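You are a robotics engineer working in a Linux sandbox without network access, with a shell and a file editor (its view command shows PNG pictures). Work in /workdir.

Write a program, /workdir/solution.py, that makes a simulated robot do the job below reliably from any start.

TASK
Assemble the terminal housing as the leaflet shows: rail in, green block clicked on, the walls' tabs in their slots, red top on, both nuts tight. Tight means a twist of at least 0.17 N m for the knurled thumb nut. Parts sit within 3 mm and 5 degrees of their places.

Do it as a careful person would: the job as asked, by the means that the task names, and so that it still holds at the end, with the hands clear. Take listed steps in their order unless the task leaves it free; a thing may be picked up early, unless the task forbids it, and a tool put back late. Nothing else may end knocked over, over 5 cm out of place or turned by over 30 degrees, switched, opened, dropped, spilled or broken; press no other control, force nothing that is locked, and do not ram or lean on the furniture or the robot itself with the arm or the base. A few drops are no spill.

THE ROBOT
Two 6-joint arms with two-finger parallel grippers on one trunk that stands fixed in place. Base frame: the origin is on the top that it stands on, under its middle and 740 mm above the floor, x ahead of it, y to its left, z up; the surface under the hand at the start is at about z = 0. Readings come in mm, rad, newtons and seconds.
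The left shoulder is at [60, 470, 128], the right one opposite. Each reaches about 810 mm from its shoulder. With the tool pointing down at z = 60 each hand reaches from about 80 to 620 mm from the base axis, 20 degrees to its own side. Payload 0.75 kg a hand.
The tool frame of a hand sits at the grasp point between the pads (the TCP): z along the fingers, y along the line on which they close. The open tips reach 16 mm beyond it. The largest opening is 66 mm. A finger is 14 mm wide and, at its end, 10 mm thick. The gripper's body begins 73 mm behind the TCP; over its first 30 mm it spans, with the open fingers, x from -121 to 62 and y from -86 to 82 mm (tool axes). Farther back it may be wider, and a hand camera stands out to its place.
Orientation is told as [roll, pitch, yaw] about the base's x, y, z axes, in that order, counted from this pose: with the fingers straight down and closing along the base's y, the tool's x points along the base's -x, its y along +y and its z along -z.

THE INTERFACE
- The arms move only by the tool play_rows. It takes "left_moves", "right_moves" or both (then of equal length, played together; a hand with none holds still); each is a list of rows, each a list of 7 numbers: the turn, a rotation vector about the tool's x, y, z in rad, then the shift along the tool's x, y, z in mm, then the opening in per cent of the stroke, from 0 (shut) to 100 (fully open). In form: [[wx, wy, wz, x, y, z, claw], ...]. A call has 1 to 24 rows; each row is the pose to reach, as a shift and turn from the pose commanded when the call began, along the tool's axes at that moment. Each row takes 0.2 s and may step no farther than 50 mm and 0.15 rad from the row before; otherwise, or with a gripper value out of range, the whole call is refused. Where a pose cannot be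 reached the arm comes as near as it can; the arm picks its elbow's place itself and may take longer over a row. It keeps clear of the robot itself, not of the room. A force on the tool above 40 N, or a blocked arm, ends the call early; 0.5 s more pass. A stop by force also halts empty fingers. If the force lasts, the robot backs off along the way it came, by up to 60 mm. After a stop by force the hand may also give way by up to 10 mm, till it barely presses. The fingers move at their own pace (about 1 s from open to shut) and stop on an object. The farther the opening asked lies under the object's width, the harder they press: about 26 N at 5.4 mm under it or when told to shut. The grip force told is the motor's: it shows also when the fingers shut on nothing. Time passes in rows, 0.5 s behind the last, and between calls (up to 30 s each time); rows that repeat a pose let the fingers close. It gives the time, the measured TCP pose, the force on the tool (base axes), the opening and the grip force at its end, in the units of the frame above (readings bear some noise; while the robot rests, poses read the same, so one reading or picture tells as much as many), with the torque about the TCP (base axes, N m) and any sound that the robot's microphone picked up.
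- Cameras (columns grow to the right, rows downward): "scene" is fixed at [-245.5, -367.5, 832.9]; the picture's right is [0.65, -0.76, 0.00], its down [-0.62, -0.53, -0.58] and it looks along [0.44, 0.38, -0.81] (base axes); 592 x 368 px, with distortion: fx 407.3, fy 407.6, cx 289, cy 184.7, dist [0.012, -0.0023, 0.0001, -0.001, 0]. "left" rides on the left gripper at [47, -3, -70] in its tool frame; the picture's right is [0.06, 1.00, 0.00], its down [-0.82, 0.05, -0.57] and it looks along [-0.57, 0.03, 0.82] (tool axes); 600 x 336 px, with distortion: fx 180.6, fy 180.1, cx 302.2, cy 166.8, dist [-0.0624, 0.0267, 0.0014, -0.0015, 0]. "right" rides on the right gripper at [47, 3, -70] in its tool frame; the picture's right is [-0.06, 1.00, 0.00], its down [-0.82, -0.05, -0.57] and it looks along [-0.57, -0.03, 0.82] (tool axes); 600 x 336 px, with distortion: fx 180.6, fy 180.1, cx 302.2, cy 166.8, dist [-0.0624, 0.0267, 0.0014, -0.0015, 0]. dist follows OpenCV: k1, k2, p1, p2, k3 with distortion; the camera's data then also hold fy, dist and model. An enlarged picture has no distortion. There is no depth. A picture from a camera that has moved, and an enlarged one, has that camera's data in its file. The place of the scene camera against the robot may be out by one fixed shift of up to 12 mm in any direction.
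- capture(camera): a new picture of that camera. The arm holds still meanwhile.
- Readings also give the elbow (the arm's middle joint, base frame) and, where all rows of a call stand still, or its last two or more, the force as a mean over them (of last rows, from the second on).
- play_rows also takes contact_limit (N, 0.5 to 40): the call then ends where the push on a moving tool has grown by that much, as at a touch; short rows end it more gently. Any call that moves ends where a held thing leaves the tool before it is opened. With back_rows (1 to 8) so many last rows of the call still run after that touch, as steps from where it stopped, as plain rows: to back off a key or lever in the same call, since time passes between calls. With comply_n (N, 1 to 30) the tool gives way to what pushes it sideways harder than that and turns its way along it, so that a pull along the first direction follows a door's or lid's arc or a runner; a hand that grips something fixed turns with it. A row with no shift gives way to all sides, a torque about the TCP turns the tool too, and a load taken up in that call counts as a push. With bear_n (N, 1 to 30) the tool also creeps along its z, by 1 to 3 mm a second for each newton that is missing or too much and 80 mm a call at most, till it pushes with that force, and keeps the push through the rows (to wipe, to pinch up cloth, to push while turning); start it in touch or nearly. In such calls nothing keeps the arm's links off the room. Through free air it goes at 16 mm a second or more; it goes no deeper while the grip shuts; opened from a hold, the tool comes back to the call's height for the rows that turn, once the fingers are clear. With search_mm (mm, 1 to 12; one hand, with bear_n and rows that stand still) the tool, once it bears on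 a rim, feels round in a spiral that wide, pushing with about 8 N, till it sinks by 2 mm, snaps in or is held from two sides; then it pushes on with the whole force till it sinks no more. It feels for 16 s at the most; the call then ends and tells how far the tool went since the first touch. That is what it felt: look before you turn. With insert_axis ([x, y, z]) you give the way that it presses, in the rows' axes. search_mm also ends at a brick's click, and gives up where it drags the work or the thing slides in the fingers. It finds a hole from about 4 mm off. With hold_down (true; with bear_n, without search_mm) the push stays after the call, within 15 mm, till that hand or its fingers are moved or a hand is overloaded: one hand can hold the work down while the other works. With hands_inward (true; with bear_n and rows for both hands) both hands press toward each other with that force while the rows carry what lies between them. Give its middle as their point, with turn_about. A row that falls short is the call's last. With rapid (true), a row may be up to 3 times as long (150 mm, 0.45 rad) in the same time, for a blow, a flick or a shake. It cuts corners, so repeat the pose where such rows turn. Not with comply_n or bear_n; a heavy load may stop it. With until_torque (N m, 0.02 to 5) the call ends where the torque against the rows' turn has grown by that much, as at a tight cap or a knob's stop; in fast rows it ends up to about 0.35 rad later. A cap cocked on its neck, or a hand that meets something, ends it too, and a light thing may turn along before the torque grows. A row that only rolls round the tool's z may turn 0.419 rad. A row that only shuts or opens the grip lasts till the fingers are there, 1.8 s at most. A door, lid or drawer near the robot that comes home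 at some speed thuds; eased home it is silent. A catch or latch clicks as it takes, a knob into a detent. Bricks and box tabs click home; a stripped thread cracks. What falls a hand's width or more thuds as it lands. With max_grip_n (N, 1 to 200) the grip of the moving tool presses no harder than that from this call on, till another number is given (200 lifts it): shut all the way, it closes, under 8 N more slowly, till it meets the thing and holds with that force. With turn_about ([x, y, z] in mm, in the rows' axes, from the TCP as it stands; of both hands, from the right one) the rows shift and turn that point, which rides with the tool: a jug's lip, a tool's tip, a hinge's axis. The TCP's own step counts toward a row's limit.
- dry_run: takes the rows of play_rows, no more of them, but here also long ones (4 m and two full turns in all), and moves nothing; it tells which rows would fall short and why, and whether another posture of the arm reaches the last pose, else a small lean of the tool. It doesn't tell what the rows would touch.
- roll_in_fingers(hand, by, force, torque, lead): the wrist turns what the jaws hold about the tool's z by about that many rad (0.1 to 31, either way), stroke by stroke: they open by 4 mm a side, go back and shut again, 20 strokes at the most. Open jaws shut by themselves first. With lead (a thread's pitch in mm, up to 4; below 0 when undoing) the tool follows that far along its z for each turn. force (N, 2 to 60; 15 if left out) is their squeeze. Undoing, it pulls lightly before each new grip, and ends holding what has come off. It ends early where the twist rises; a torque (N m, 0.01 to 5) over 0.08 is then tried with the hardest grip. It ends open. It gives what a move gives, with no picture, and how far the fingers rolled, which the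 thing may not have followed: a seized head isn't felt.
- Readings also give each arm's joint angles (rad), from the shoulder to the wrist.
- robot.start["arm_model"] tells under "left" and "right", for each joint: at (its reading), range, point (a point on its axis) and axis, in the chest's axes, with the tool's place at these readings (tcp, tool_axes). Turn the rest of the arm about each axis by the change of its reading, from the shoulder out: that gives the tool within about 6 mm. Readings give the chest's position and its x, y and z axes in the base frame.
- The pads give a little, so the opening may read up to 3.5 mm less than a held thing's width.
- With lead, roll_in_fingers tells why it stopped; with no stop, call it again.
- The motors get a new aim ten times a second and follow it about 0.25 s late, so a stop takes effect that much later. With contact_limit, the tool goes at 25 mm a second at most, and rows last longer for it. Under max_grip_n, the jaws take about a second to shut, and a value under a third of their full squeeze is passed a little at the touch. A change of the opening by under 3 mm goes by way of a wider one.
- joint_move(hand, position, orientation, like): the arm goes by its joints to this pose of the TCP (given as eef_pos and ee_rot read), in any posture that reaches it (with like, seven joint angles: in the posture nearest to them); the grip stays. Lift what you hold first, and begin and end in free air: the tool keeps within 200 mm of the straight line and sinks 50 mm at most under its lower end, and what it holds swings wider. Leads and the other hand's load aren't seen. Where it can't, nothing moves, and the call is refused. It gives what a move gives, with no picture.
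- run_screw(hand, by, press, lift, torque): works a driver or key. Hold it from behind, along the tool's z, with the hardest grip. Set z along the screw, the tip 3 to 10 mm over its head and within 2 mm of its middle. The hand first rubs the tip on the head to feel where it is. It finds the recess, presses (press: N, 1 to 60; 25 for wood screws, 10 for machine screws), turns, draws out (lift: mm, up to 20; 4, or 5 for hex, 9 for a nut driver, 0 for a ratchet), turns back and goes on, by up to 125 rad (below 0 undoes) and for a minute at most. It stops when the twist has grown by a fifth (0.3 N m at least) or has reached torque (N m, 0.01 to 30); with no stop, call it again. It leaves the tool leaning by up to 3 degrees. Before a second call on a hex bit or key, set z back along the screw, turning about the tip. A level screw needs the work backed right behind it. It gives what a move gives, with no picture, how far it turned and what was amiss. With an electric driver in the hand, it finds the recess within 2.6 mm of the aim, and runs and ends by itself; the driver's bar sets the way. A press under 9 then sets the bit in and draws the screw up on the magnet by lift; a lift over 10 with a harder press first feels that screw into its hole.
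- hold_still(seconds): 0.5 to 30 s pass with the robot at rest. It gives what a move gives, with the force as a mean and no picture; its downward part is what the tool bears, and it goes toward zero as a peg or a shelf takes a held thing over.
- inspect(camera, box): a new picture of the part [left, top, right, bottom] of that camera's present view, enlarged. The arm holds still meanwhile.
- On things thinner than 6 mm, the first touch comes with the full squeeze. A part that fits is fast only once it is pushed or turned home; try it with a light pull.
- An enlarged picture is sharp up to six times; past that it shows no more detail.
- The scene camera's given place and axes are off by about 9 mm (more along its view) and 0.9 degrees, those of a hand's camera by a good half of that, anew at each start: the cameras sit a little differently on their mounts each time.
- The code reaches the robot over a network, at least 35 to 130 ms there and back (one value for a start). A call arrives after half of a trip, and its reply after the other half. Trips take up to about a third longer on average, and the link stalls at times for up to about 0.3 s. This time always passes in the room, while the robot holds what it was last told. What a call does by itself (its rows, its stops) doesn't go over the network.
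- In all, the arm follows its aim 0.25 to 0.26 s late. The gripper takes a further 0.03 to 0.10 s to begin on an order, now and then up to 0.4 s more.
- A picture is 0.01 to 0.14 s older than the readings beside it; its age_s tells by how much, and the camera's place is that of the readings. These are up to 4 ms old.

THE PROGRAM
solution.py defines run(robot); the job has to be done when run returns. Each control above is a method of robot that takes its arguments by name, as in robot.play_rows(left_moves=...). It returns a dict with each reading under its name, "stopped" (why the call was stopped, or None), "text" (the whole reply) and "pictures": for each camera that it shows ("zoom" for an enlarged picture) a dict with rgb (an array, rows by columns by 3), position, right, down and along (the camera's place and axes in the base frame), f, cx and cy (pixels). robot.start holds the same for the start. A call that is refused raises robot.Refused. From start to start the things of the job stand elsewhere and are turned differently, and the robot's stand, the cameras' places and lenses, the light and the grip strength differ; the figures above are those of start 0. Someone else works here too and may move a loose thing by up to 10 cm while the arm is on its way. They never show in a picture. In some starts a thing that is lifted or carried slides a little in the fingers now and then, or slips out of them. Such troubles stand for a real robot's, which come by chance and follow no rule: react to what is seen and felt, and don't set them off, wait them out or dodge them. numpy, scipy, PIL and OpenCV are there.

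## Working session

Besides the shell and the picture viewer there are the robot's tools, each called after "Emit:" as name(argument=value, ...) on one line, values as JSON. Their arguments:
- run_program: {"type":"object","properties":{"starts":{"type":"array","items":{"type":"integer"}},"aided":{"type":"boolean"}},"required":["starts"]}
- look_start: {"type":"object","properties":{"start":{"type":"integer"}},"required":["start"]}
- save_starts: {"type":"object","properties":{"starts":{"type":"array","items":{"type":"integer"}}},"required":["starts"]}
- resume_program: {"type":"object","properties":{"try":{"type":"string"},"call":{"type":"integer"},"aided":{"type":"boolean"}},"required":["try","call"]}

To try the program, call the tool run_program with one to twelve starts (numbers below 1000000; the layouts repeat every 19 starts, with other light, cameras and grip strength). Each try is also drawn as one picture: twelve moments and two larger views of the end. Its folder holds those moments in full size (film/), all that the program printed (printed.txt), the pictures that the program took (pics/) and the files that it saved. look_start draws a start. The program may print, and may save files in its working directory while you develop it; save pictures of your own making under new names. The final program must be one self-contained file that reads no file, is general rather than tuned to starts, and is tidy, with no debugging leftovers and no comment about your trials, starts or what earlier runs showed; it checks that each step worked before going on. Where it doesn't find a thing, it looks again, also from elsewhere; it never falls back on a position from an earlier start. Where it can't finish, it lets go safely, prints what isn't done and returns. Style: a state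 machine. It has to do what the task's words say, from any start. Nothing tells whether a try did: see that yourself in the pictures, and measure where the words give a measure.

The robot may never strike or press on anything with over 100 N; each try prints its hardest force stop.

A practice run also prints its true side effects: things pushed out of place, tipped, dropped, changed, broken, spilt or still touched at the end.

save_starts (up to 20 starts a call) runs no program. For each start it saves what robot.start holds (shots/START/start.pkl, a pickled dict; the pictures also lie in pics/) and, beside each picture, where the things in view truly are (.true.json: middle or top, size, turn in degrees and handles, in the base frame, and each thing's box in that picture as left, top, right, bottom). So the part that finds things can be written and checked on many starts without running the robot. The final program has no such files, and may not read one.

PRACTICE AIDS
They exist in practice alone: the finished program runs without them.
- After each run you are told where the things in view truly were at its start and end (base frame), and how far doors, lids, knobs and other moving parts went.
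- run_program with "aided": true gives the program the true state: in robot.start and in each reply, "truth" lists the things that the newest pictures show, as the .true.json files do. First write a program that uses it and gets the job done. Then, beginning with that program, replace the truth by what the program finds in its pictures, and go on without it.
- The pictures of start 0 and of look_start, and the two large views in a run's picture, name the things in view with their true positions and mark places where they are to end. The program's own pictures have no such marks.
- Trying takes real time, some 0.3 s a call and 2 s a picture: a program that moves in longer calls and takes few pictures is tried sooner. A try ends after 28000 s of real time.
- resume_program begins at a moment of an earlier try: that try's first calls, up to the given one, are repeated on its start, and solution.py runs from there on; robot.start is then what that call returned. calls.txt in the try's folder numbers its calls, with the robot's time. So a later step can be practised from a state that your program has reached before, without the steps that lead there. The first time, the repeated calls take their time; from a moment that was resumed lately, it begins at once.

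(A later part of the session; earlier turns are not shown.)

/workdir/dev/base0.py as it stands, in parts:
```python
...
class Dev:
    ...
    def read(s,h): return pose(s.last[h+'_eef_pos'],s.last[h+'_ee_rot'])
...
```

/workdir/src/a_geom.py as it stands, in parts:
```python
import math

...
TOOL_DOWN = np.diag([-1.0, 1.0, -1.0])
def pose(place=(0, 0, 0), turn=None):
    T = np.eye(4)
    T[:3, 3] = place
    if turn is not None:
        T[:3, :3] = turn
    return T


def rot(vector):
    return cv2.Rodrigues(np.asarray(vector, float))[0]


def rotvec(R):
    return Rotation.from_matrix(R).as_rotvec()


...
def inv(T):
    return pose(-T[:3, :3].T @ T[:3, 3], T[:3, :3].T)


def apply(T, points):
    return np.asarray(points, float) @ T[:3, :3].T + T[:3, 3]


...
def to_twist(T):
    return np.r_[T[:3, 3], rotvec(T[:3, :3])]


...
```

View /workdir/start0/pics/000_scene.png

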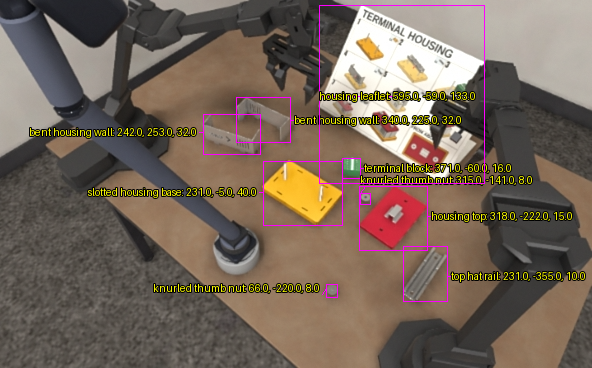

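```bash
cd /workdir; cat > tmp/lay.py <<'E'
import json,glob,pickle,numpy as np
N={'slotted housing base':'base','top hat rail':'rail','bent housing wall':'wall','housing top':'top','terminal block':'block','knurled thumb nut':'nut','housing leaflet':'leaflet'}
def layout(s):
    L=[]
    for c in('scene','left','right'):
        for t in json.load(open(f'/workdir/shots/{s}/pics/000_{c}.true.json'))['things']:
            e=(N.get(t['name'],t['name']),t['centre'][0],t['centre'][1],t['yaw'])
            if e not in L: L.append(e)
    return sorted(L)
if __name__=='__main__':
  for s in range(19):
    st=pickle.load(open(f'shots/{s}/start.pkl','rb'))
    print(s,' '.join(f'{n[:2]}({x:.0f},{y:.0f}'+(f',{a:.0f})' if n!='nut' else ')') for n,x,y,a in layout(s)),'L',np.round(st['left_eef_pos']).astype(int),'R',np.round(st['right_eef_pos']).astype(int))
E
python3 tmp/lay.py
```

```text
0 ba(231,-5,-88) bl(371,-60,-147) le(595,-59,-93) nu(66,-220) nu(315,-141) ra(231,-355,180) to(318,-222,178) wa(242,253,-73) wa(340,225,96) L [281  68 267] R [ 395 -275  217]
1 ba(203,6,-70) bl(389,107,-94) le(571,27,-94) nu(326,89) nu(426,-214) ra(333,-182,-118) to(150,-238,28) wa(233,267,-121) wa(429,321,30) L [338 101 215] R [ 304 -179  277]
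2 ba(305,71,-95) bl(372,247,-76) le(598,128,-98) nu(101,14) nu(201,12) ra(502,-141,-173) to(188,-236,5) wa(154,265,144) wa(391,398,115) L [368 198 216] R [285 -38 244]
3 ba(179,-10,-106) bl(124,271,-77) le(545,-4,-91) nu(83,146) nu(291,-112) ra(432,-305,-54) to(182,-282,-32) wa(313,301,-64) wa(318,97,105) L [287  12 214] R [ 325 -262  262]
4 ba(249,-13,-74) bl(97,170,-158) le(568,-130,-87) nu(60,-94) nu(307,139) ra(288,-228,-75) to(108,-309,-126) wa(226,210,-105) wa(397,232,-21) L [328 133 216] R [ 319 -151  246]
5 ba(270,-66,88) bl(389,-164,34) le(564,-28,-89) nu(114,-117) nu(348,-241) ra(242,-323,-44) to(54,-267,33) wa(112,241,-101) wa(349,163,-49) L [396 471 275] R [ 312 -280  280]
6 ba(260,63,158) bl(491,189,-42) le(680,122,-89) nu(193,-119) nu(493,-186) ra(413,-76,-170) to(137,-235,-166) wa(262,239,-123) wa(432,436,-71) L [322 145 237] R [ 313 -164  217]
7 ba(141,47,90) bl(270,169,106) le(517,-46,-90) nu(328,-22) nu(376,44) ra(189,-139,162) to(296,-294,-94) wa(99,284,94) wa(303,287,137) L [304 182 280] R [ 336 -108  242]
8 ba(280,-40,-101) bl(415,24,132) le(612,-96,-87) nu(406,-195) ra(326,-310,110) to(88,-144,2) wa(123,149,2) wa(325,245,172) L [287   7 214] R [ 345 -366  292]
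9 ba(179,-54,81) bl(383,-124,-39) nu(261,116) nu(376,100) ra(-18,136,97) to(107,159,57) wa(36,-261,-158) wa(189,-258,-89) L [325 136 215] R [ 311 -167  237]
10 ba(233,-24,-74) bl(364,17,-25) le(593,-12,-90) nu(183,126) nu(434,-199) ra(454,-314,124) to(147,-246,20) wa(243,360,39) wa(385,199,-172) L [312 168 241] R [341 -89 244]
11 ba(202,40,-86) bl(125,212,-114) le(565,27,-85) nu(326,157) nu(415,94) ra(376,-324,86) to(271,-167,-176) wa(217,265,-86) wa(334,34,-95) L [285 212 305] R [349 -37 214]
12 ba(272,8,-78) bl(397,82,121) le(621,41,-87) nu(243,192) nu(297,190) ra(308,-152,-154) to(355,-393,-122) wa(145,283,91) wa(423,281,-131) L [307 177 267] R [338 -96 215]
13 ba(367,109,-103) bl(217,169,-140) le(607,-134,-88) nu(389,-60) nu(467,-76) ra(401,-229,111) to(189,-334,-28) wa(208,302,66) wa(367,358,-139) L [300 188 287] R [ 332 -117  217]
14 ba(245,28,-85) bl(490,165,68) le(665,9,-93) nu(431,-207) nu(517,57) ra(405,-53,79) to(144,-203,-75) wa(105,227,115) wa(390,306,-45) L [368 196 217] R [280 -65 243]
15 ba(237,9,134) bl(314,-172,30) le(675,7,-89) nu(371,245) nu(471,40) ra(412,-433,69) to(175,-245,-3) wa(197,270,-22) wa(441,328,-13) L [276 222 302] R [287 -26 260]
16 ba(326,124,140) bl(384,-92,-151) le(660,52,-88) nu(292,-80) nu(461,-72) ra(569,-254,-152) to(148,-248,98) wa(331,337,-78) wa(499,147,99) L [364 205 217] R [274 -87 268]
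17 ba(193,2,-88) bl(203,-126,179) le(508,-87,-91) nu(360,67) nu(373,126) ra(230,-245,161) to(28,-189,-171) wa(94,209,140) wa(301,197,-167) L [304 182 248] R [344 -66 214]
18 ba(229,23,-99) bl(411,267,-59) le(614,110,-89) nu(106,27) nu(401,-227) ra(423,-336,-157) to(212,-259,46) wa(225,277,-167) wa(402,137,-9) L [313 165 265] R [339 -91 216]
```

```bash
cd /workdir; python3 - <<'E'
import pickle,numpy as np
np.set_printoptions(precision=2,suppress=True,linewidth=200)
S=set()
for s in range(19):
    st=pickle.load(open(f'shots/{s}/start.pkl','rb'))
    m=st['arm_model']['left']
    S.add(str(np.round(np.array(m['point'])[1]+st['chest position'],0))+str(st['chest axes']))
print(S); print([k for k in st]); print({k:v for k,v in st['pictures']['left'].items() if k!='rgb'})
print(st['arm_model']['right']['point'],st['arm_model']['right']['range'])
L=pickle.load(open('runs/009_start1/log.pkl','rb'))
for e in L['log']:
    if e['kind']=='go': print(e['reply']['text']); print(list(e['reply'])); break
E
cat runs/009_start1/calls.txt | head -8; cat solution.py | head -40
```

```text
{'[ 60. 470. 128.][[1.0, -0.0002, 0.0], [0.0002, 1.0, 0.0], [0.0, 0.0, 1.0]]', '[ 60. 470. 128.][[1.0, 0.0004, 0.0], [-0.0004, 1.0, 0.0], [0.0, 0.0, 1.0]]', '[ 60. 470. 128.][[1.0, 0.0, 0.0], [0.0, 1.0, 0.0], [0.0, 0.0, 1.0]]'}
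['stopped', 'text', 'time', 'left_eef_pos', 'left_ee_rot', 'left_wrist_force', 'left_wrist_torque', 'left_gripper_width', 'left_grasp_force', 'left_joint angles', 'left_elbow', 'right_eef_pos', 'right_ee_rot', 'right_wrist_force', 'right_wrist_torque', 'right_gripper_width', 'right_grasp_force', 'right_joint angles', 'right_elbow', 'chest position', 'chest axes', 'pictures', 'arm_model']
{'position': array([266. , 162.8, 334.7]), 'right': array([-0.06,  1.  ,  0.02]), 'down': array([0.82, 0.04, 0.57]), 'along': array([ 0.56,  0.04, -0.82]), 'f': 180.6, 'cx': 302.2, 'cy': 166.8, 'fy': 180.1, 'dist': array([-0.06,  0.03,  0.  , -0.  ,  0.  ]), 'model': 'radial', 'age_s': 0.095}
[[60.0, -470.0, -48.0], [60.0, -470.0, 0.0], [60.0, -470.0, 0.0], [165.5, -327.0, 249.0], [283.3, -167.5, 274.6], [342.2, -87.7, 287.4], [340.7, -89.6, 182.7]] [[-3.05433, 3.05433], [-1.81514, 1.22173], [0.0, 0.0], [0.03491, 3.10669], [-3.05433, 3.05433], [-1.8326, 2.19911], [-3.05433, 3.05433]]
time: 8.5
left_eef_pos: [251.6, 80.1, 187.0]
left_ee_rot: [0.016, -0.032, 1.573]
left_wrist_force: [4.8, -7.7, 1.7]
left_mean force: [4.55, -8.04, 1.56]
left_wrist_torque: [0.03, -0.02, -0.04]
left_gripper_width: 65.9
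left_grasp_force: 0.0
left_joint angles: [1.114, 0.284, 0.0, 1.328, 0.0, 1.562, 2.684]
left_elbow: [119.8, 342.1, 398.6]
right_eef_pos: [250.5, -170.3, 197.4]
right_ee_rot: [0.391, 1.562, -1.18]
right_wrist_force: [1.6, -0.9, 2.1]
right_mean force: [1.19, -0.75, 2.31]
right_wrist_torque: [0.07, -0.12, 0.12]
right_gripper_width: 66.1
right_grasp_force: 0.1
right_joint angles: [0.483, -0.106, 0.0, 2.571, 1.955, 1.269, 0.616]
right_elbow: [87.2, -454.8, 434.0]
left joints allow a turn about the tool's z of: [5.76, -0.349]
chest position: [0.2, -0.0, 128.0]
chest axes: [[1.0, 0.0, 0.0], [0.0, 1.0, 0.0], [0.0, 0.0, 1.0]]
['stopped', 'text', 'time', 'left_eef_pos', 'left_ee_rot', 'left_wrist_force', 'left_mean force', 'left_wrist_torque', 'left_gripper_width', 'left_grasp_force', 'left_joint angles', 'left_elbow', 'right_eef_pos', 'right_ee_rot', 'right_wrist_force', 'right_mean force', 'right_wrist_torque', 'right_gripper_width', 'right_grasp_force', 'right_joint angles', 'right_elbow', "left joints allow a turn about the tool's z of", 'chest position', 'chest axes', 'truth', 'pictures']
1 1.9 s joint_move
2 4.0 s joint_move
3 7.1 s joint_move
4 8.5 s play_rows
5 8.6 s inspect
6 8.8 s inspect
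7 10.8 s play_rows
8 10.9 s inspect
import sys; sys.path.insert(0,'/workdir/dev')
from base0 import *; from kin0 import *
def run(robot):
    d=Dev(robot)
    d.jm('right',pose([250,-480,250],[0,0,0]))
    d.jm('left',pose([250,80,200],[0,0,np.pi/2]))
    T=np.eye(4); T[:3,:3]=np.array([[0,0,1],[1,0,0],[0,1,0]]).T; T[:3,3]=[250,-170,200]
    q=aik(T,'right'); print(q)
    d.jm('right',T)
    for yaw,op in ((np.pi/2,100),(np.pi/2,30),(0,100)):
        d.go('left',pose([250,80,200],[0,0,yaw]),op,hold=3)
        d.shot('right',[0,0,600,336]); d.shot('right',[200,20,400,132])
    d.save()
```

```bash
cd /workdir; cat > src/d_arm.py <<'E'
# --------------------------------------------------------------------------- the arms
# Joints run from the waist to the wrist's roll and count the same way in both arms.

JOINT_AXES = (2, 1, 1, 2, 1, 2)
LINKS = np.array([[0, 0, 0], [0, 0, 0], [59.55, 0, 300], [0, 0, 300], [0, 0, 0], [0, 0, 199.7]])
JOINT_RANGE = np.array([[-2.6, -1.6, 0.45, -2.9, 0.3, -2.95], [2.6, 1.17, 2.9, 2.9, 2.13, 2.95]])
COMPLIANCE = np.array([3.0, 2.4, 3.8, 8.0, 6.0, 15.0]) * 1e-3     # rad per N m
FRICTION = np.array([4.3, 10.0, 8.0, 2.5, 2.7, 4.7]) * 1e-3       # how far a joint trails its aim
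STROKE = 66.0         # the gripper's widest opening
TIP = 16.0            # how far the fingertips reach beyond the TCP


class Blocked(Exception):
    """A move ended early."""


class Link:
    """Calls the robot and keeps its newest readings."""

    def __init__(self, robot):
        self.robot, self.readings = robot, robot.start

    def move(self, control, **arguments):
        self.readings = getattr(self.robot, control)(**arguments)
        return self.readings

    def picture(self, camera, box):
        return self.robot.inspect(camera=camera, box=[int(round(b)) for b in box])["pictures"]["zoom"]


class Arm:
    """An arm with its hand camera. `q` is what the motors read; the links truly stand at q + offsets."""

    def __init__(self, link, name):
        self.link, self.name = link, name
        start = link.robot.start
        self.shoulder = np.add(start["arm_model"][name]["point"][1], start["chest position"])
        self.lens = {key: start["pictures"][name][key] for key in ("f", "cx", "cy", "dist")}
        self.lens["size"] = np.array(start["pictures"][name]["rgb"].shape[1::-1])
        self.given_mount = inv(self.read_pose()) @ camera_pose(start["pictures"][name])
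        self.mount, self.offsets, self.gains = self.given_mount, np.zeros(6), 1.0
        self.aim = None                   # the joints last commanded, where they are known
        self.trim = np.zeros((2, 6))      # learnt extra lead of each joint, going down and going up
        self.claw = 100.0
        self.held, self.hold = None, None

    def reading(self, key):
        return self.link.readings[f"{self.name}_{key}"]

    def read_pose(self):
        return pose(self.reading("eef_pos"), Rotation.from_euler("xyz", self.reading("ee_rot")).as_matrix() @ TOOL_DOWN)

    @property
    def q(self):
        return self.solve(self.read_pose())

    @property
    def width(self):
        return self.reading("gripper_width")

    def frames(self, q):
        """The six joints' frames; the last is the tool's."""
        q = np.asarray(q, float)
        T, frames = pose(self.shoulder), []
        for k, (axis, reach) in enumerate(zip(JOINT_AXES, LINKS)):
            i, j = (axis + 1) % 3, (axis + 2) % 3
            step = np.tile(pose(reach), q.shape[:-1] + (1, 1))
            step[..., i, i] = step[..., j, j] = np.cos(q[..., k])
            step[..., j, i], step[..., i, j] = np.sin(q[..., k]), -np.sin(q[..., k])
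            T = T @ step
            frames.append(T)
        return np.stack(frames, axis=-3)

    def solve(self, T):
        """The joints for a tool pose, elbow up; the arm is stretched where the pose is too far."""
        wrist = T[:3, 3] - LINKS[5, 2] * T[:3, 2] - self.shoulder
        upper, fore, kink = np.linalg.norm(LINKS[2]), LINKS[3, 2], math.atan2(LINKS[2, 0], LINKS[2, 2])
        waist = math.atan2(wrist[1], wrist[0])
        bend = math.acos(np.clip((wrist @ wrist - upper ** 2 - fore ** 2) / (2 * upper * fore), -1, 1))
        shoulder = (math.atan2(math.hypot(*wrist[:2]), wrist[2]) - kink
                    - math.atan2(fore * math.sin(bend), upper + fore * math.cos(bend)))
        M = (rot(Z * waist) @ rot(Y * (shoulder + bend + kink))).T @ T[:3, :3]
        return np.array([waist, shoulder, bend + kink, math.atan2(M[1, 2], M[0, 2]),
                         math.acos(np.clip(M[2, 2], -1, 1)), math.atan2(M[2, 1], -M[2, 0])])

    def tool(self, q=None):
        """The tool's true pose."""
        return self.frames((self.q if q is None else q) + self.offsets)[..., 5, :, :]

    def joints_for(self, T, spare=0.0):
        """The readings at which the tool truly has this pose, or None out of reach."""
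        true = self.solve(T)
        q = true - self.offsets
        fits = true[2] > JOINT_RANGE[0, 2] and (q > JOINT_RANGE[0] + spare).all() and (q < JOINT_RANGE[1] - spare).all()
        return q if fits else None

    def jacobian(self, q):
        """The tool's twist, in its own axes, for each joint's turn."""
        frames = inv(self.frames(q)[5]) @ self.frames(q)
        axes = frames[np.arange(6), :3, JOINT_AXES]
        return np.r_[np.cross(frames[:, :3, 3], axes).T, axes.T]

    def sag(self, q):
        """How far the arm's weight turns each joint from its aim."""
        frames = self.frames(q)
        origins, axes = frames[:, :3, 3], frames[np.arange(6), :3, JOINT_AXES]
        torque = np.zeros(6)
        for borne_by, place, mass in ((2, origins[1:3].mean(0), 0.8), (3, origins[2:4].mean(0), 0.75),
                                      (6, apply(frames[5], (-10, 0, -110)), 0.9)):
            torque[:borne_by] += (axes * np.cross(place - origins, -9.81e-3 * mass * Z)).sum(1)[:borne_by]
        return COMPLIANCE * torque

    def aim_for(self, q, way):
        """The aim that brings each joint to q going this way (1 or -1), or leaves it at rest there (0)."""
        trim = self.trim.mean(axis=0) + way * (self.trim[1] - self.trim[0]) / 2
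        return q - self.sag(q) + way * FRICTION + trim

    def learn(self, goal, way):
        """Adapts the leads to where the joints came to rest."""
        miss = np.clip(goal - self.q, -0.01, 0.01) * (np.abs(way) > 0.99)
        self.trim += miss * np.where([way < 0, way > 0], 0.6, 0.25)

    def engage(self):
        """Makes the commanded pose known again. The tool must be in free air."""
        q = self.q
        aim = self.aim_for(q, np.zeros(6))
        T = self.frames(aim)[5]
        self.link.move("joint_move", hand=self.name, position=T[:3, 3].tolist(),
                       orientation=Rotation.from_matrix(T[:3, :3] @ TOOL_DOWN).as_euler("xyz").tolist())
        self.aim = aim

    def play(self, aims, **options):
        """Commands these joint aims one after the other, in as many rows and calls as they need."""
        steps = [self.aim]
        for aim in aims:
            change = to_twist(inv(self.frames(steps[-1])[5]) @ self.frames(aim)[5])
            count = 1 + int(max(np.linalg.norm(change[:3]) / 46, np.linalg.norm(change[3:]) / 0.135))
            steps += list(np.linspace(steps[-1], aim, count + 1)[1:])
        poses = self.frames(steps)[:, 5]
        first = 0
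        while first < len(steps) - 1:
            left = len(steps) - 1 - first
            count = left if left <= 20 else min(20, left - 6)
            twists = [to_twist(inv(poses[first]) @ T) for T in poses[first + 1:first + count + 1]]
            rows = [[*map(float, t[3:]), *map(float, t[:3]), self.claw] for t in twists]
            reply = self.link.move("play_rows", **{self.name + "_moves": rows}, **options)
            first += count
            self.aim = steps[first]
            if reply["stopped"]:
                self.aim = self.aim_for(self.q, np.zeros(6))
                raise Blocked(reply["stopped"])
        return reply

    def follow(self, path, learn=True):
        """Runs through these joint readings, one for each row, and rests at the last."""
        path = np.array([self.q, *path])
        way, aims = np.zeros(6), []
        for k in range(1, len(path)):
            ahead = path[min(k + 1, len(path) - 1)] - path[max(k - 3, 0)]
            way = np.where(np.abs(ahead) > 4e-4, np.sign(ahead), 0)
            aims.append(self.aim_for(path[k], way))
        self.play(aims + [aims[-1]] * 2 + [self.aim_for(path[-1], np.zeros(6))])
        if learn:
            self.learn(path[-1], way)

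    def line(self, T, pace):
        """The joint readings along a straight way to this true pose, `pace` mm apart, or None."""
        here = self.tool()
        change = inv(here) @ T
        shift, turn = change[:3, 3], rotvec(change[:3, :3])
        count = 1 + int(max(np.linalg.norm(shift) / pace, np.linalg.norm(turn) / 0.1))
        path = [self.joints_for(here @ pose(shift * s, rot(turn * s)), -0.04) for s in np.arange(1, count + 1) / count]
        return None if any(q is None for q in path) or np.abs(np.diff([self.q] + path, axis=0)).max() > 0.5 else path

    def glide(self, T, pace=12.0, learn=True):
        path = self.line(T, pace)
        if path is None:
            raise Blocked("out of reach")
        self.follow(path, learn)

    def settle(self, T, tolerance, lever=60.0, depth=0.4, tries=8):
        """Nudges the joints till the tool's pose is right: `lever` mm from the TCP it may be off by
        `tolerance` sideways, and along the tool by tolerance / depth. Gives the error that is left."""
        goal = self.solve(T) - self.offsets
        slopes = self.jacobian(goal) * np.array([1, 1, depth, lever, lever, lever])[:, None]
        for _ in range(tries):
            q = self.q
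            error = slopes @ (goal - q)
            if np.linalg.norm(error) < tolerance:
                break
            for chosen in JOINT_SUBSETS:
                step = np.zeros(6)
                step[chosen] = np.linalg.lstsq(slopes[:, chosen], error, rcond=None)[0]
                if np.linalg.norm(error - slopes @ step) < 0.5 * tolerance:
                    break
            self.follow([q + step])
        return np.linalg.norm(slopes @ (goal - self.q))

    def grip(self, width):
        """Opens the fingers to this width; 0 shuts them with their full force."""
        self.claw = float(np.clip(100 * width / STROKE, 0, 100))
        self.play([self.aim] * 2)


JOINT_SUBSETS = [list(chosen) for count in range(1, 7) for chosen in itertools.combinations(range(6), count)]
E
sed -i 's/^import math$/import itertools\nimport math/' src/a_geom.py
cat >> src/a_geom.py <<'E'


def camera_pose(data):
    """A camera's pose as a picture's data give it."""
    u, _, v = np.linalg.svd(np.array([data["right"], data["down"], data["along"]]).T)
    return pose(data["position"], u @ v)
E
cat > dev/load.py <<'E'
import glob,os
def load(g,upto='z'):
    for f in sorted(glob.glob('/workdir/src/*.py')):
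        if os.path.basename(f)[0]<=upto: exec(compile(open(f).read(),f,'exec'),g)
E
cat > solution.py <<'E'
import sys,pickle; sys.path.insert(0,'/workdir/dev')
from load import load; load(globals(),'d')
np.set_printoptions(precision=2,suppress=True,linewidth=200)
def run(robot):
    link=Link(robot); rng=np.random.default_rng(0); log=[]
    for name,sg in(('left',1),('right',-1)):
        a=Arm(link,name); print(to_twist(a.given_mount)); a.engage()
        for k in range(5):
            p=np.array([rng.uniform(180,300),sg*rng.uniform(20,100),rng.uniform(130,160)])
            T=pose(p,rot(Z*(-sg*1.0+rng.uniform(-1,1)))@TOOL_DOWN)
            q=a.joints_for(T); a.follow(np.linspace(a.q,q,12)[1:]); out=[]
            for tgt in (T,T@pose((0,0,20)),T@pose((1,-.7,20)),T@pose((1,-.7,25))):
                if tgt is not T: a.glide(tgt,6)
                es=[]
                for i in range(8):
                    e=a.settle(tgt,.3,tries=0); es.append(e)
                    if e<.3: break
                    q0=a.q; t0=a.trim.copy(); a.settle(tgt,.3,tries=1); log.append((name,q0,a.q,a.solve(tgt),t0))
                out.append(' '.join('%.1f'%e for e in es))
            print(name,' | '.join(out))
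        print(a.trim*1000)
        T=a.tool(); link.move('hold_still',seconds=3); print('creep',to_twist(inv(T)@a.tool()))
        a.follow(np.linspace(a.q,a.joints_for(pose([300,sg*350,250],TOOL_DOWN)),12)[1:])
    pickle.dump(log,open('log.pkl','wb'))
E
```

```text
(no output)
```

Emit:
run_program(starts=[0], aided=true)

```text
start 0: the program ran to its end; ended at 502 s after 326 calls; force stops 0; side effects: none; picture: runs/010_start0/film.png
truly, at the start (base frame, mm): slotted housing base middle [231.0, -5.0, 40.0], turned -88.0 degrees; top hat rail middle [231.0, -355.0, 10.0], turned 180.0 degrees; bent housing wall middle [242.0, 253.0, 32.0], turned -73.0 degrees; bent housing wall middle [340.0, 225.0, 32.0], turned 96.0 degrees; housing top middle [318.0, -222.0, 15.0], turned 178.0 degrees; terminal block middle [371.0, -60.0, 16.0], turned -147.0 degrees; knurled thumb nut middle [66.0, -220.0, 8.0], turned -99.0 degrees; knurled thumb nut middle [315.0, -141.0, 8.0], turned -92.0 degrees; housing leaflet middle [595.0, -59.0, 133.0], turned -93.0 degrees
truly, at the end (base frame, mm): slotted housing base middle [231.0, -5.0, 40.0], turned -88.0 degrees; top hat rail middle [231.0, -355.0, 10.0], turned 180.0 degrees; bent housing wall middle [242.0, 253.0, 32.0], turned -73.0 degrees; bent housing wall middle [340.0, 225.0, 32.0], turned 96.0 degrees; housing top middle [318.0, -222.0, 15.0], turned 178.0 degrees; terminal block middle [371.0, -60.0, 16.0], turned -147.0 degrees; knurled thumb nut middle [66.0, -220.0, 8.0], turned -99.0 degrees; knurled thumb nut middle [315.0, -141.0, 8.0], turned -92.0 degrees; housing leaflet middle [595.0, -59.0, 133.0], turned -93.0 degrees
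[ 48.14  -1.82 -69.12  -0.49  -0.46   1.46]
left 2.7 0.4 0.8 0.8 0.8 0.3 | 1.1 0.7 0.7 0.9 0.7 0.5 0.6 0.1 | 1.2 0.9 0.8 0.6 0.5 0.5 0.6 0.7 | 0.8 1.2 1.3 0.3 0.6 0.6 0.5 0.5
left 1.8 2.4 2.6 2.1 0.4 0.4 0.5 0.5 | 1.1 0.7 0.8 0.6 1.3 0.5 0.9 0.5 | 1.4 1.0 0.3 0.6 0.7 0.9 1.1 0.9 | 0.8 0.7 0.9 0.6 0.5 1.0 0.9 0.8
left 1.5 0.6 0.5 0.5 0.4 0.3 | 1.5 0.9 1.1 0.9 0.3 0.4 0.4 0.7 | 0.6 0.8 0.4 0.4 0.8 0.6 1.4 2.4 | 2.0 0.5 0.5 0.9 0.4 0.3 0.4 0.3
left 0.7 0.4 0.8 0.9 0.7 0.8 1.6 0.7 | 1.2 1.7 0.3 | 0.5 1.1 1.0 0.8 0.4 2.9 1.0 1.6 | 0.6 1.0 0.4 0.7 1.1 1.2 0.8 0.7
left 1.1 0.7 0.5 0.3 | 0.7 0.9 1.0 1.3 1.2 1.0 1.4 0.6 | 1.1 1.3 0.5 0.8 0.5 0.9 0.8 0.7 | 0.8 0.6 1.2 0.4 1.1 0.3
[[-1.46 -0.6   1.3  -1.37  4.68  0.71]
 [ 1.6   3.28 -1.19 -1.51 -4.26 -1.07]]
creep [-0.04  0.09 -0.3   0.    0.   -0.  ]
[ 46.26   2.93 -70.2   -0.47  -0.49   1.58]
right 0.8 0.6 0.5 0.6 0.7 0.6 1.9 0.7 | 2.7 0.8 1.2 0.7 0.9 1.2 1.1 1.2 | 2.0 0.4 0.9 0.8 0.5 1.3 1.1 1.2 | 0.6 0.8 0.3
right 2.3 1.5 1.0 0.5 1.0 1.8 0.3 0.5 | 1.4 1.3 0.7 1.5 1.1 0.4 0.7 0.7 | 1.6 0.6 1.3 0.7 0.9 0.9 0.3 | 1.5 1.9 0.6 0.9 0.7 0.7 0.7 1.0
right 1.9 0.8 1.6 1.3 1.3 0.7 0.4 0.4 | 1.0 1.6 1.1 0.7 1.1 0.6 1.8 1.2 | 0.6 0.4 1.3 1.0 0.9 0.6 1.2 0.7 | 1.1 1.1 0.9 0.9 1.1 1.4 1.5 0.4
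right 0.7 1.6 1.1 1.0 0.4 0.9 0.3 | 1.6 0.4 1.4 0.6 0.8 0.6 0.5 0.6 | 2.0 0.4 0.8 0.7 0.7 0.7 0.7 0.8 | 1.1 0.8 1.2 0.7 0.3 0.4 1.7 0.6
right 0.8 0.9 1.5 0.7 0.6 1.2 0.8 0.8 | 0.4 0.8 1.3 0.8 0.5 0.5 0.7 0.7 | 0.6 0.4 0.3 0.4 0.3 0.2 | 0.5 0.4 0.3
[[-3.36 -1.52 -0.66  3.22  4.86 -0.3 ]
 [-1.44  0.39  0.74  2.05  0.09 -3.39]]
creep [-0.35  0.1  -0.4   0.   -0.    0.  ]
```

```bash
cd /workdir; cat > tmp/s1.py <<'E'
import pickle,numpy as np
np.set_printoptions(precision=1,suppress=True,linewidth=200)
L=pickle.load(open('runs/010_start0/log.pkl','rb'))
for n,q0,q1,g,t in L[30:58]: print((g-q0)*1e3,(q1-q0)*1e3)
E
python3 tmp/s1.py
```

```text
[-0.1  0.5 -3.8  0.5 -7.9 -2.2] [ -0.6  -0.1  -4.9   0.4 -16.4  -0.7]
[ 0.5  0.6  1.1  0.   8.6 -1.5] [ 0.6  1.5  0.5  0.8 11.   0.4]
[-0.1 -0.9  0.6 -0.8 -2.4 -1.9] [ 0.1  0.3 -0.5 -2.3  0.1  0.5]
[-0.2 -1.2  1.   1.5 -2.5 -2.4] [-0.4 -2.6  0.1  2.9 -2.8 -0.9]
[ 0.2  1.4  0.9 -1.5  0.3 -1.5] [-0.1  5.2 -2.2  0.1  5.1 -0.1]
[ 0.3 -3.7  3.1 -1.6 -4.8 -1.4] [ 1.4 -0.6  0.5 -3.4 -6.3  1.9]
[ 0.8  0.5 -2.9 -2.6 -1.4 -0.6] [ 1.3 -0.  -0.3 -3.6 -1.6  0.2]
[-0.5  0.6 -2.6  1.   0.3 -0.8] [ 1.   0.1 -3.9  0.2 -0.6  0.9]
[-1.5  0.5  1.4  0.8  0.9 -1.7] [-0.4 -0.2  0.7 -0.  -0.5  1.6]
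[-1.1  0.7  0.6  0.8  1.4 -3.3] [-4.  -0.9  1.7  1.  -2.6 -4.2]
[ 2.8  1.6 -1.1 -0.2  3.9  0.9] [ 2.8  0.8 -1.2  1.6  5.8 -1.6]
[ 0.   0.9  0.1 -1.8 -1.9  2.5] [ 0.   0.1  0.5  2.  -4.1  1.6]
[-0.   0.7 -0.4 -3.8  2.2  0.9] [-0.   0.6  1.5 -5.6 -0.5 -0.7]
[ 0.   0.1 -1.9  1.8  2.7  1.6] [ 0.4 -0.1 -0.8  3.3 -0.7 -0.3]
[-2.4  2.  -0.9 -0.7  4.3 -0.2] [-4.8  3.2 -0.6  2.3  7.8 -0.3]
[ 2.4 -1.2 -0.3 -3.  -3.6  0.1] [ 1.2 -0.3  0.4 -1.2 -4.2  0.4]
[ 1.2 -0.9 -0.7 -1.8  0.6 -0.4] [ 1.4 -2.6 -0.9 -2.1 -1.   1.9]
[-0.2  1.7  0.3  0.3  1.7 -2.3] [-0.7  1.6  0.4 -0.5 -1.1 -0.6]
[ 0.5  0.1 -0.1  0.8  2.8 -1.7] [ 2.3  0.3 -0.7 -0.   0.5  0.3]
[-1.7 -0.2  0.6  0.8  2.3 -1.9] [-1.3  0.2 -0.3  2.8 -0.7 -1.9]
[-0.5 -0.4  0.9 -2.   3.   0. ] [ 0.5 -0.3  0.2 -4.5  8.   1.5]
[-0.9 -0.   0.7  2.5 -5.1 -1.5] [-0.5 -0.1 -0.9  0.8  3.7 -0.7]
[ 0.7 -0.4  3.3 -1.  -1.2  1. ] [-0.2  0.1  4.  -2.  -0.6 -1.7]
[ 0.9 -0.5 -0.7  1.  -0.6  2.7] [-0.1 -0.8  0.5  1.2 -5.9  0.6]
[ 1.   0.3 -1.2 -0.2  5.3  2.1] [ 0.5 -0.9  0.4 -2.   4.1  2. ]
[ 0.5  1.3 -1.5  1.8  1.3  0.1] [ 0.1  0.4 -0.9  0.   0.5  0.1]
[ 0.4  0.9 -0.7  1.8  0.7 -0. ] [-0.3 -0.5  1.1  5.3 -5.7  0.3]
[ 0.7  1.4 -1.7 -3.5  6.5 -0.4] [-0.1 -0.   0.4 -3.7 -0.1 -1.2]
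```

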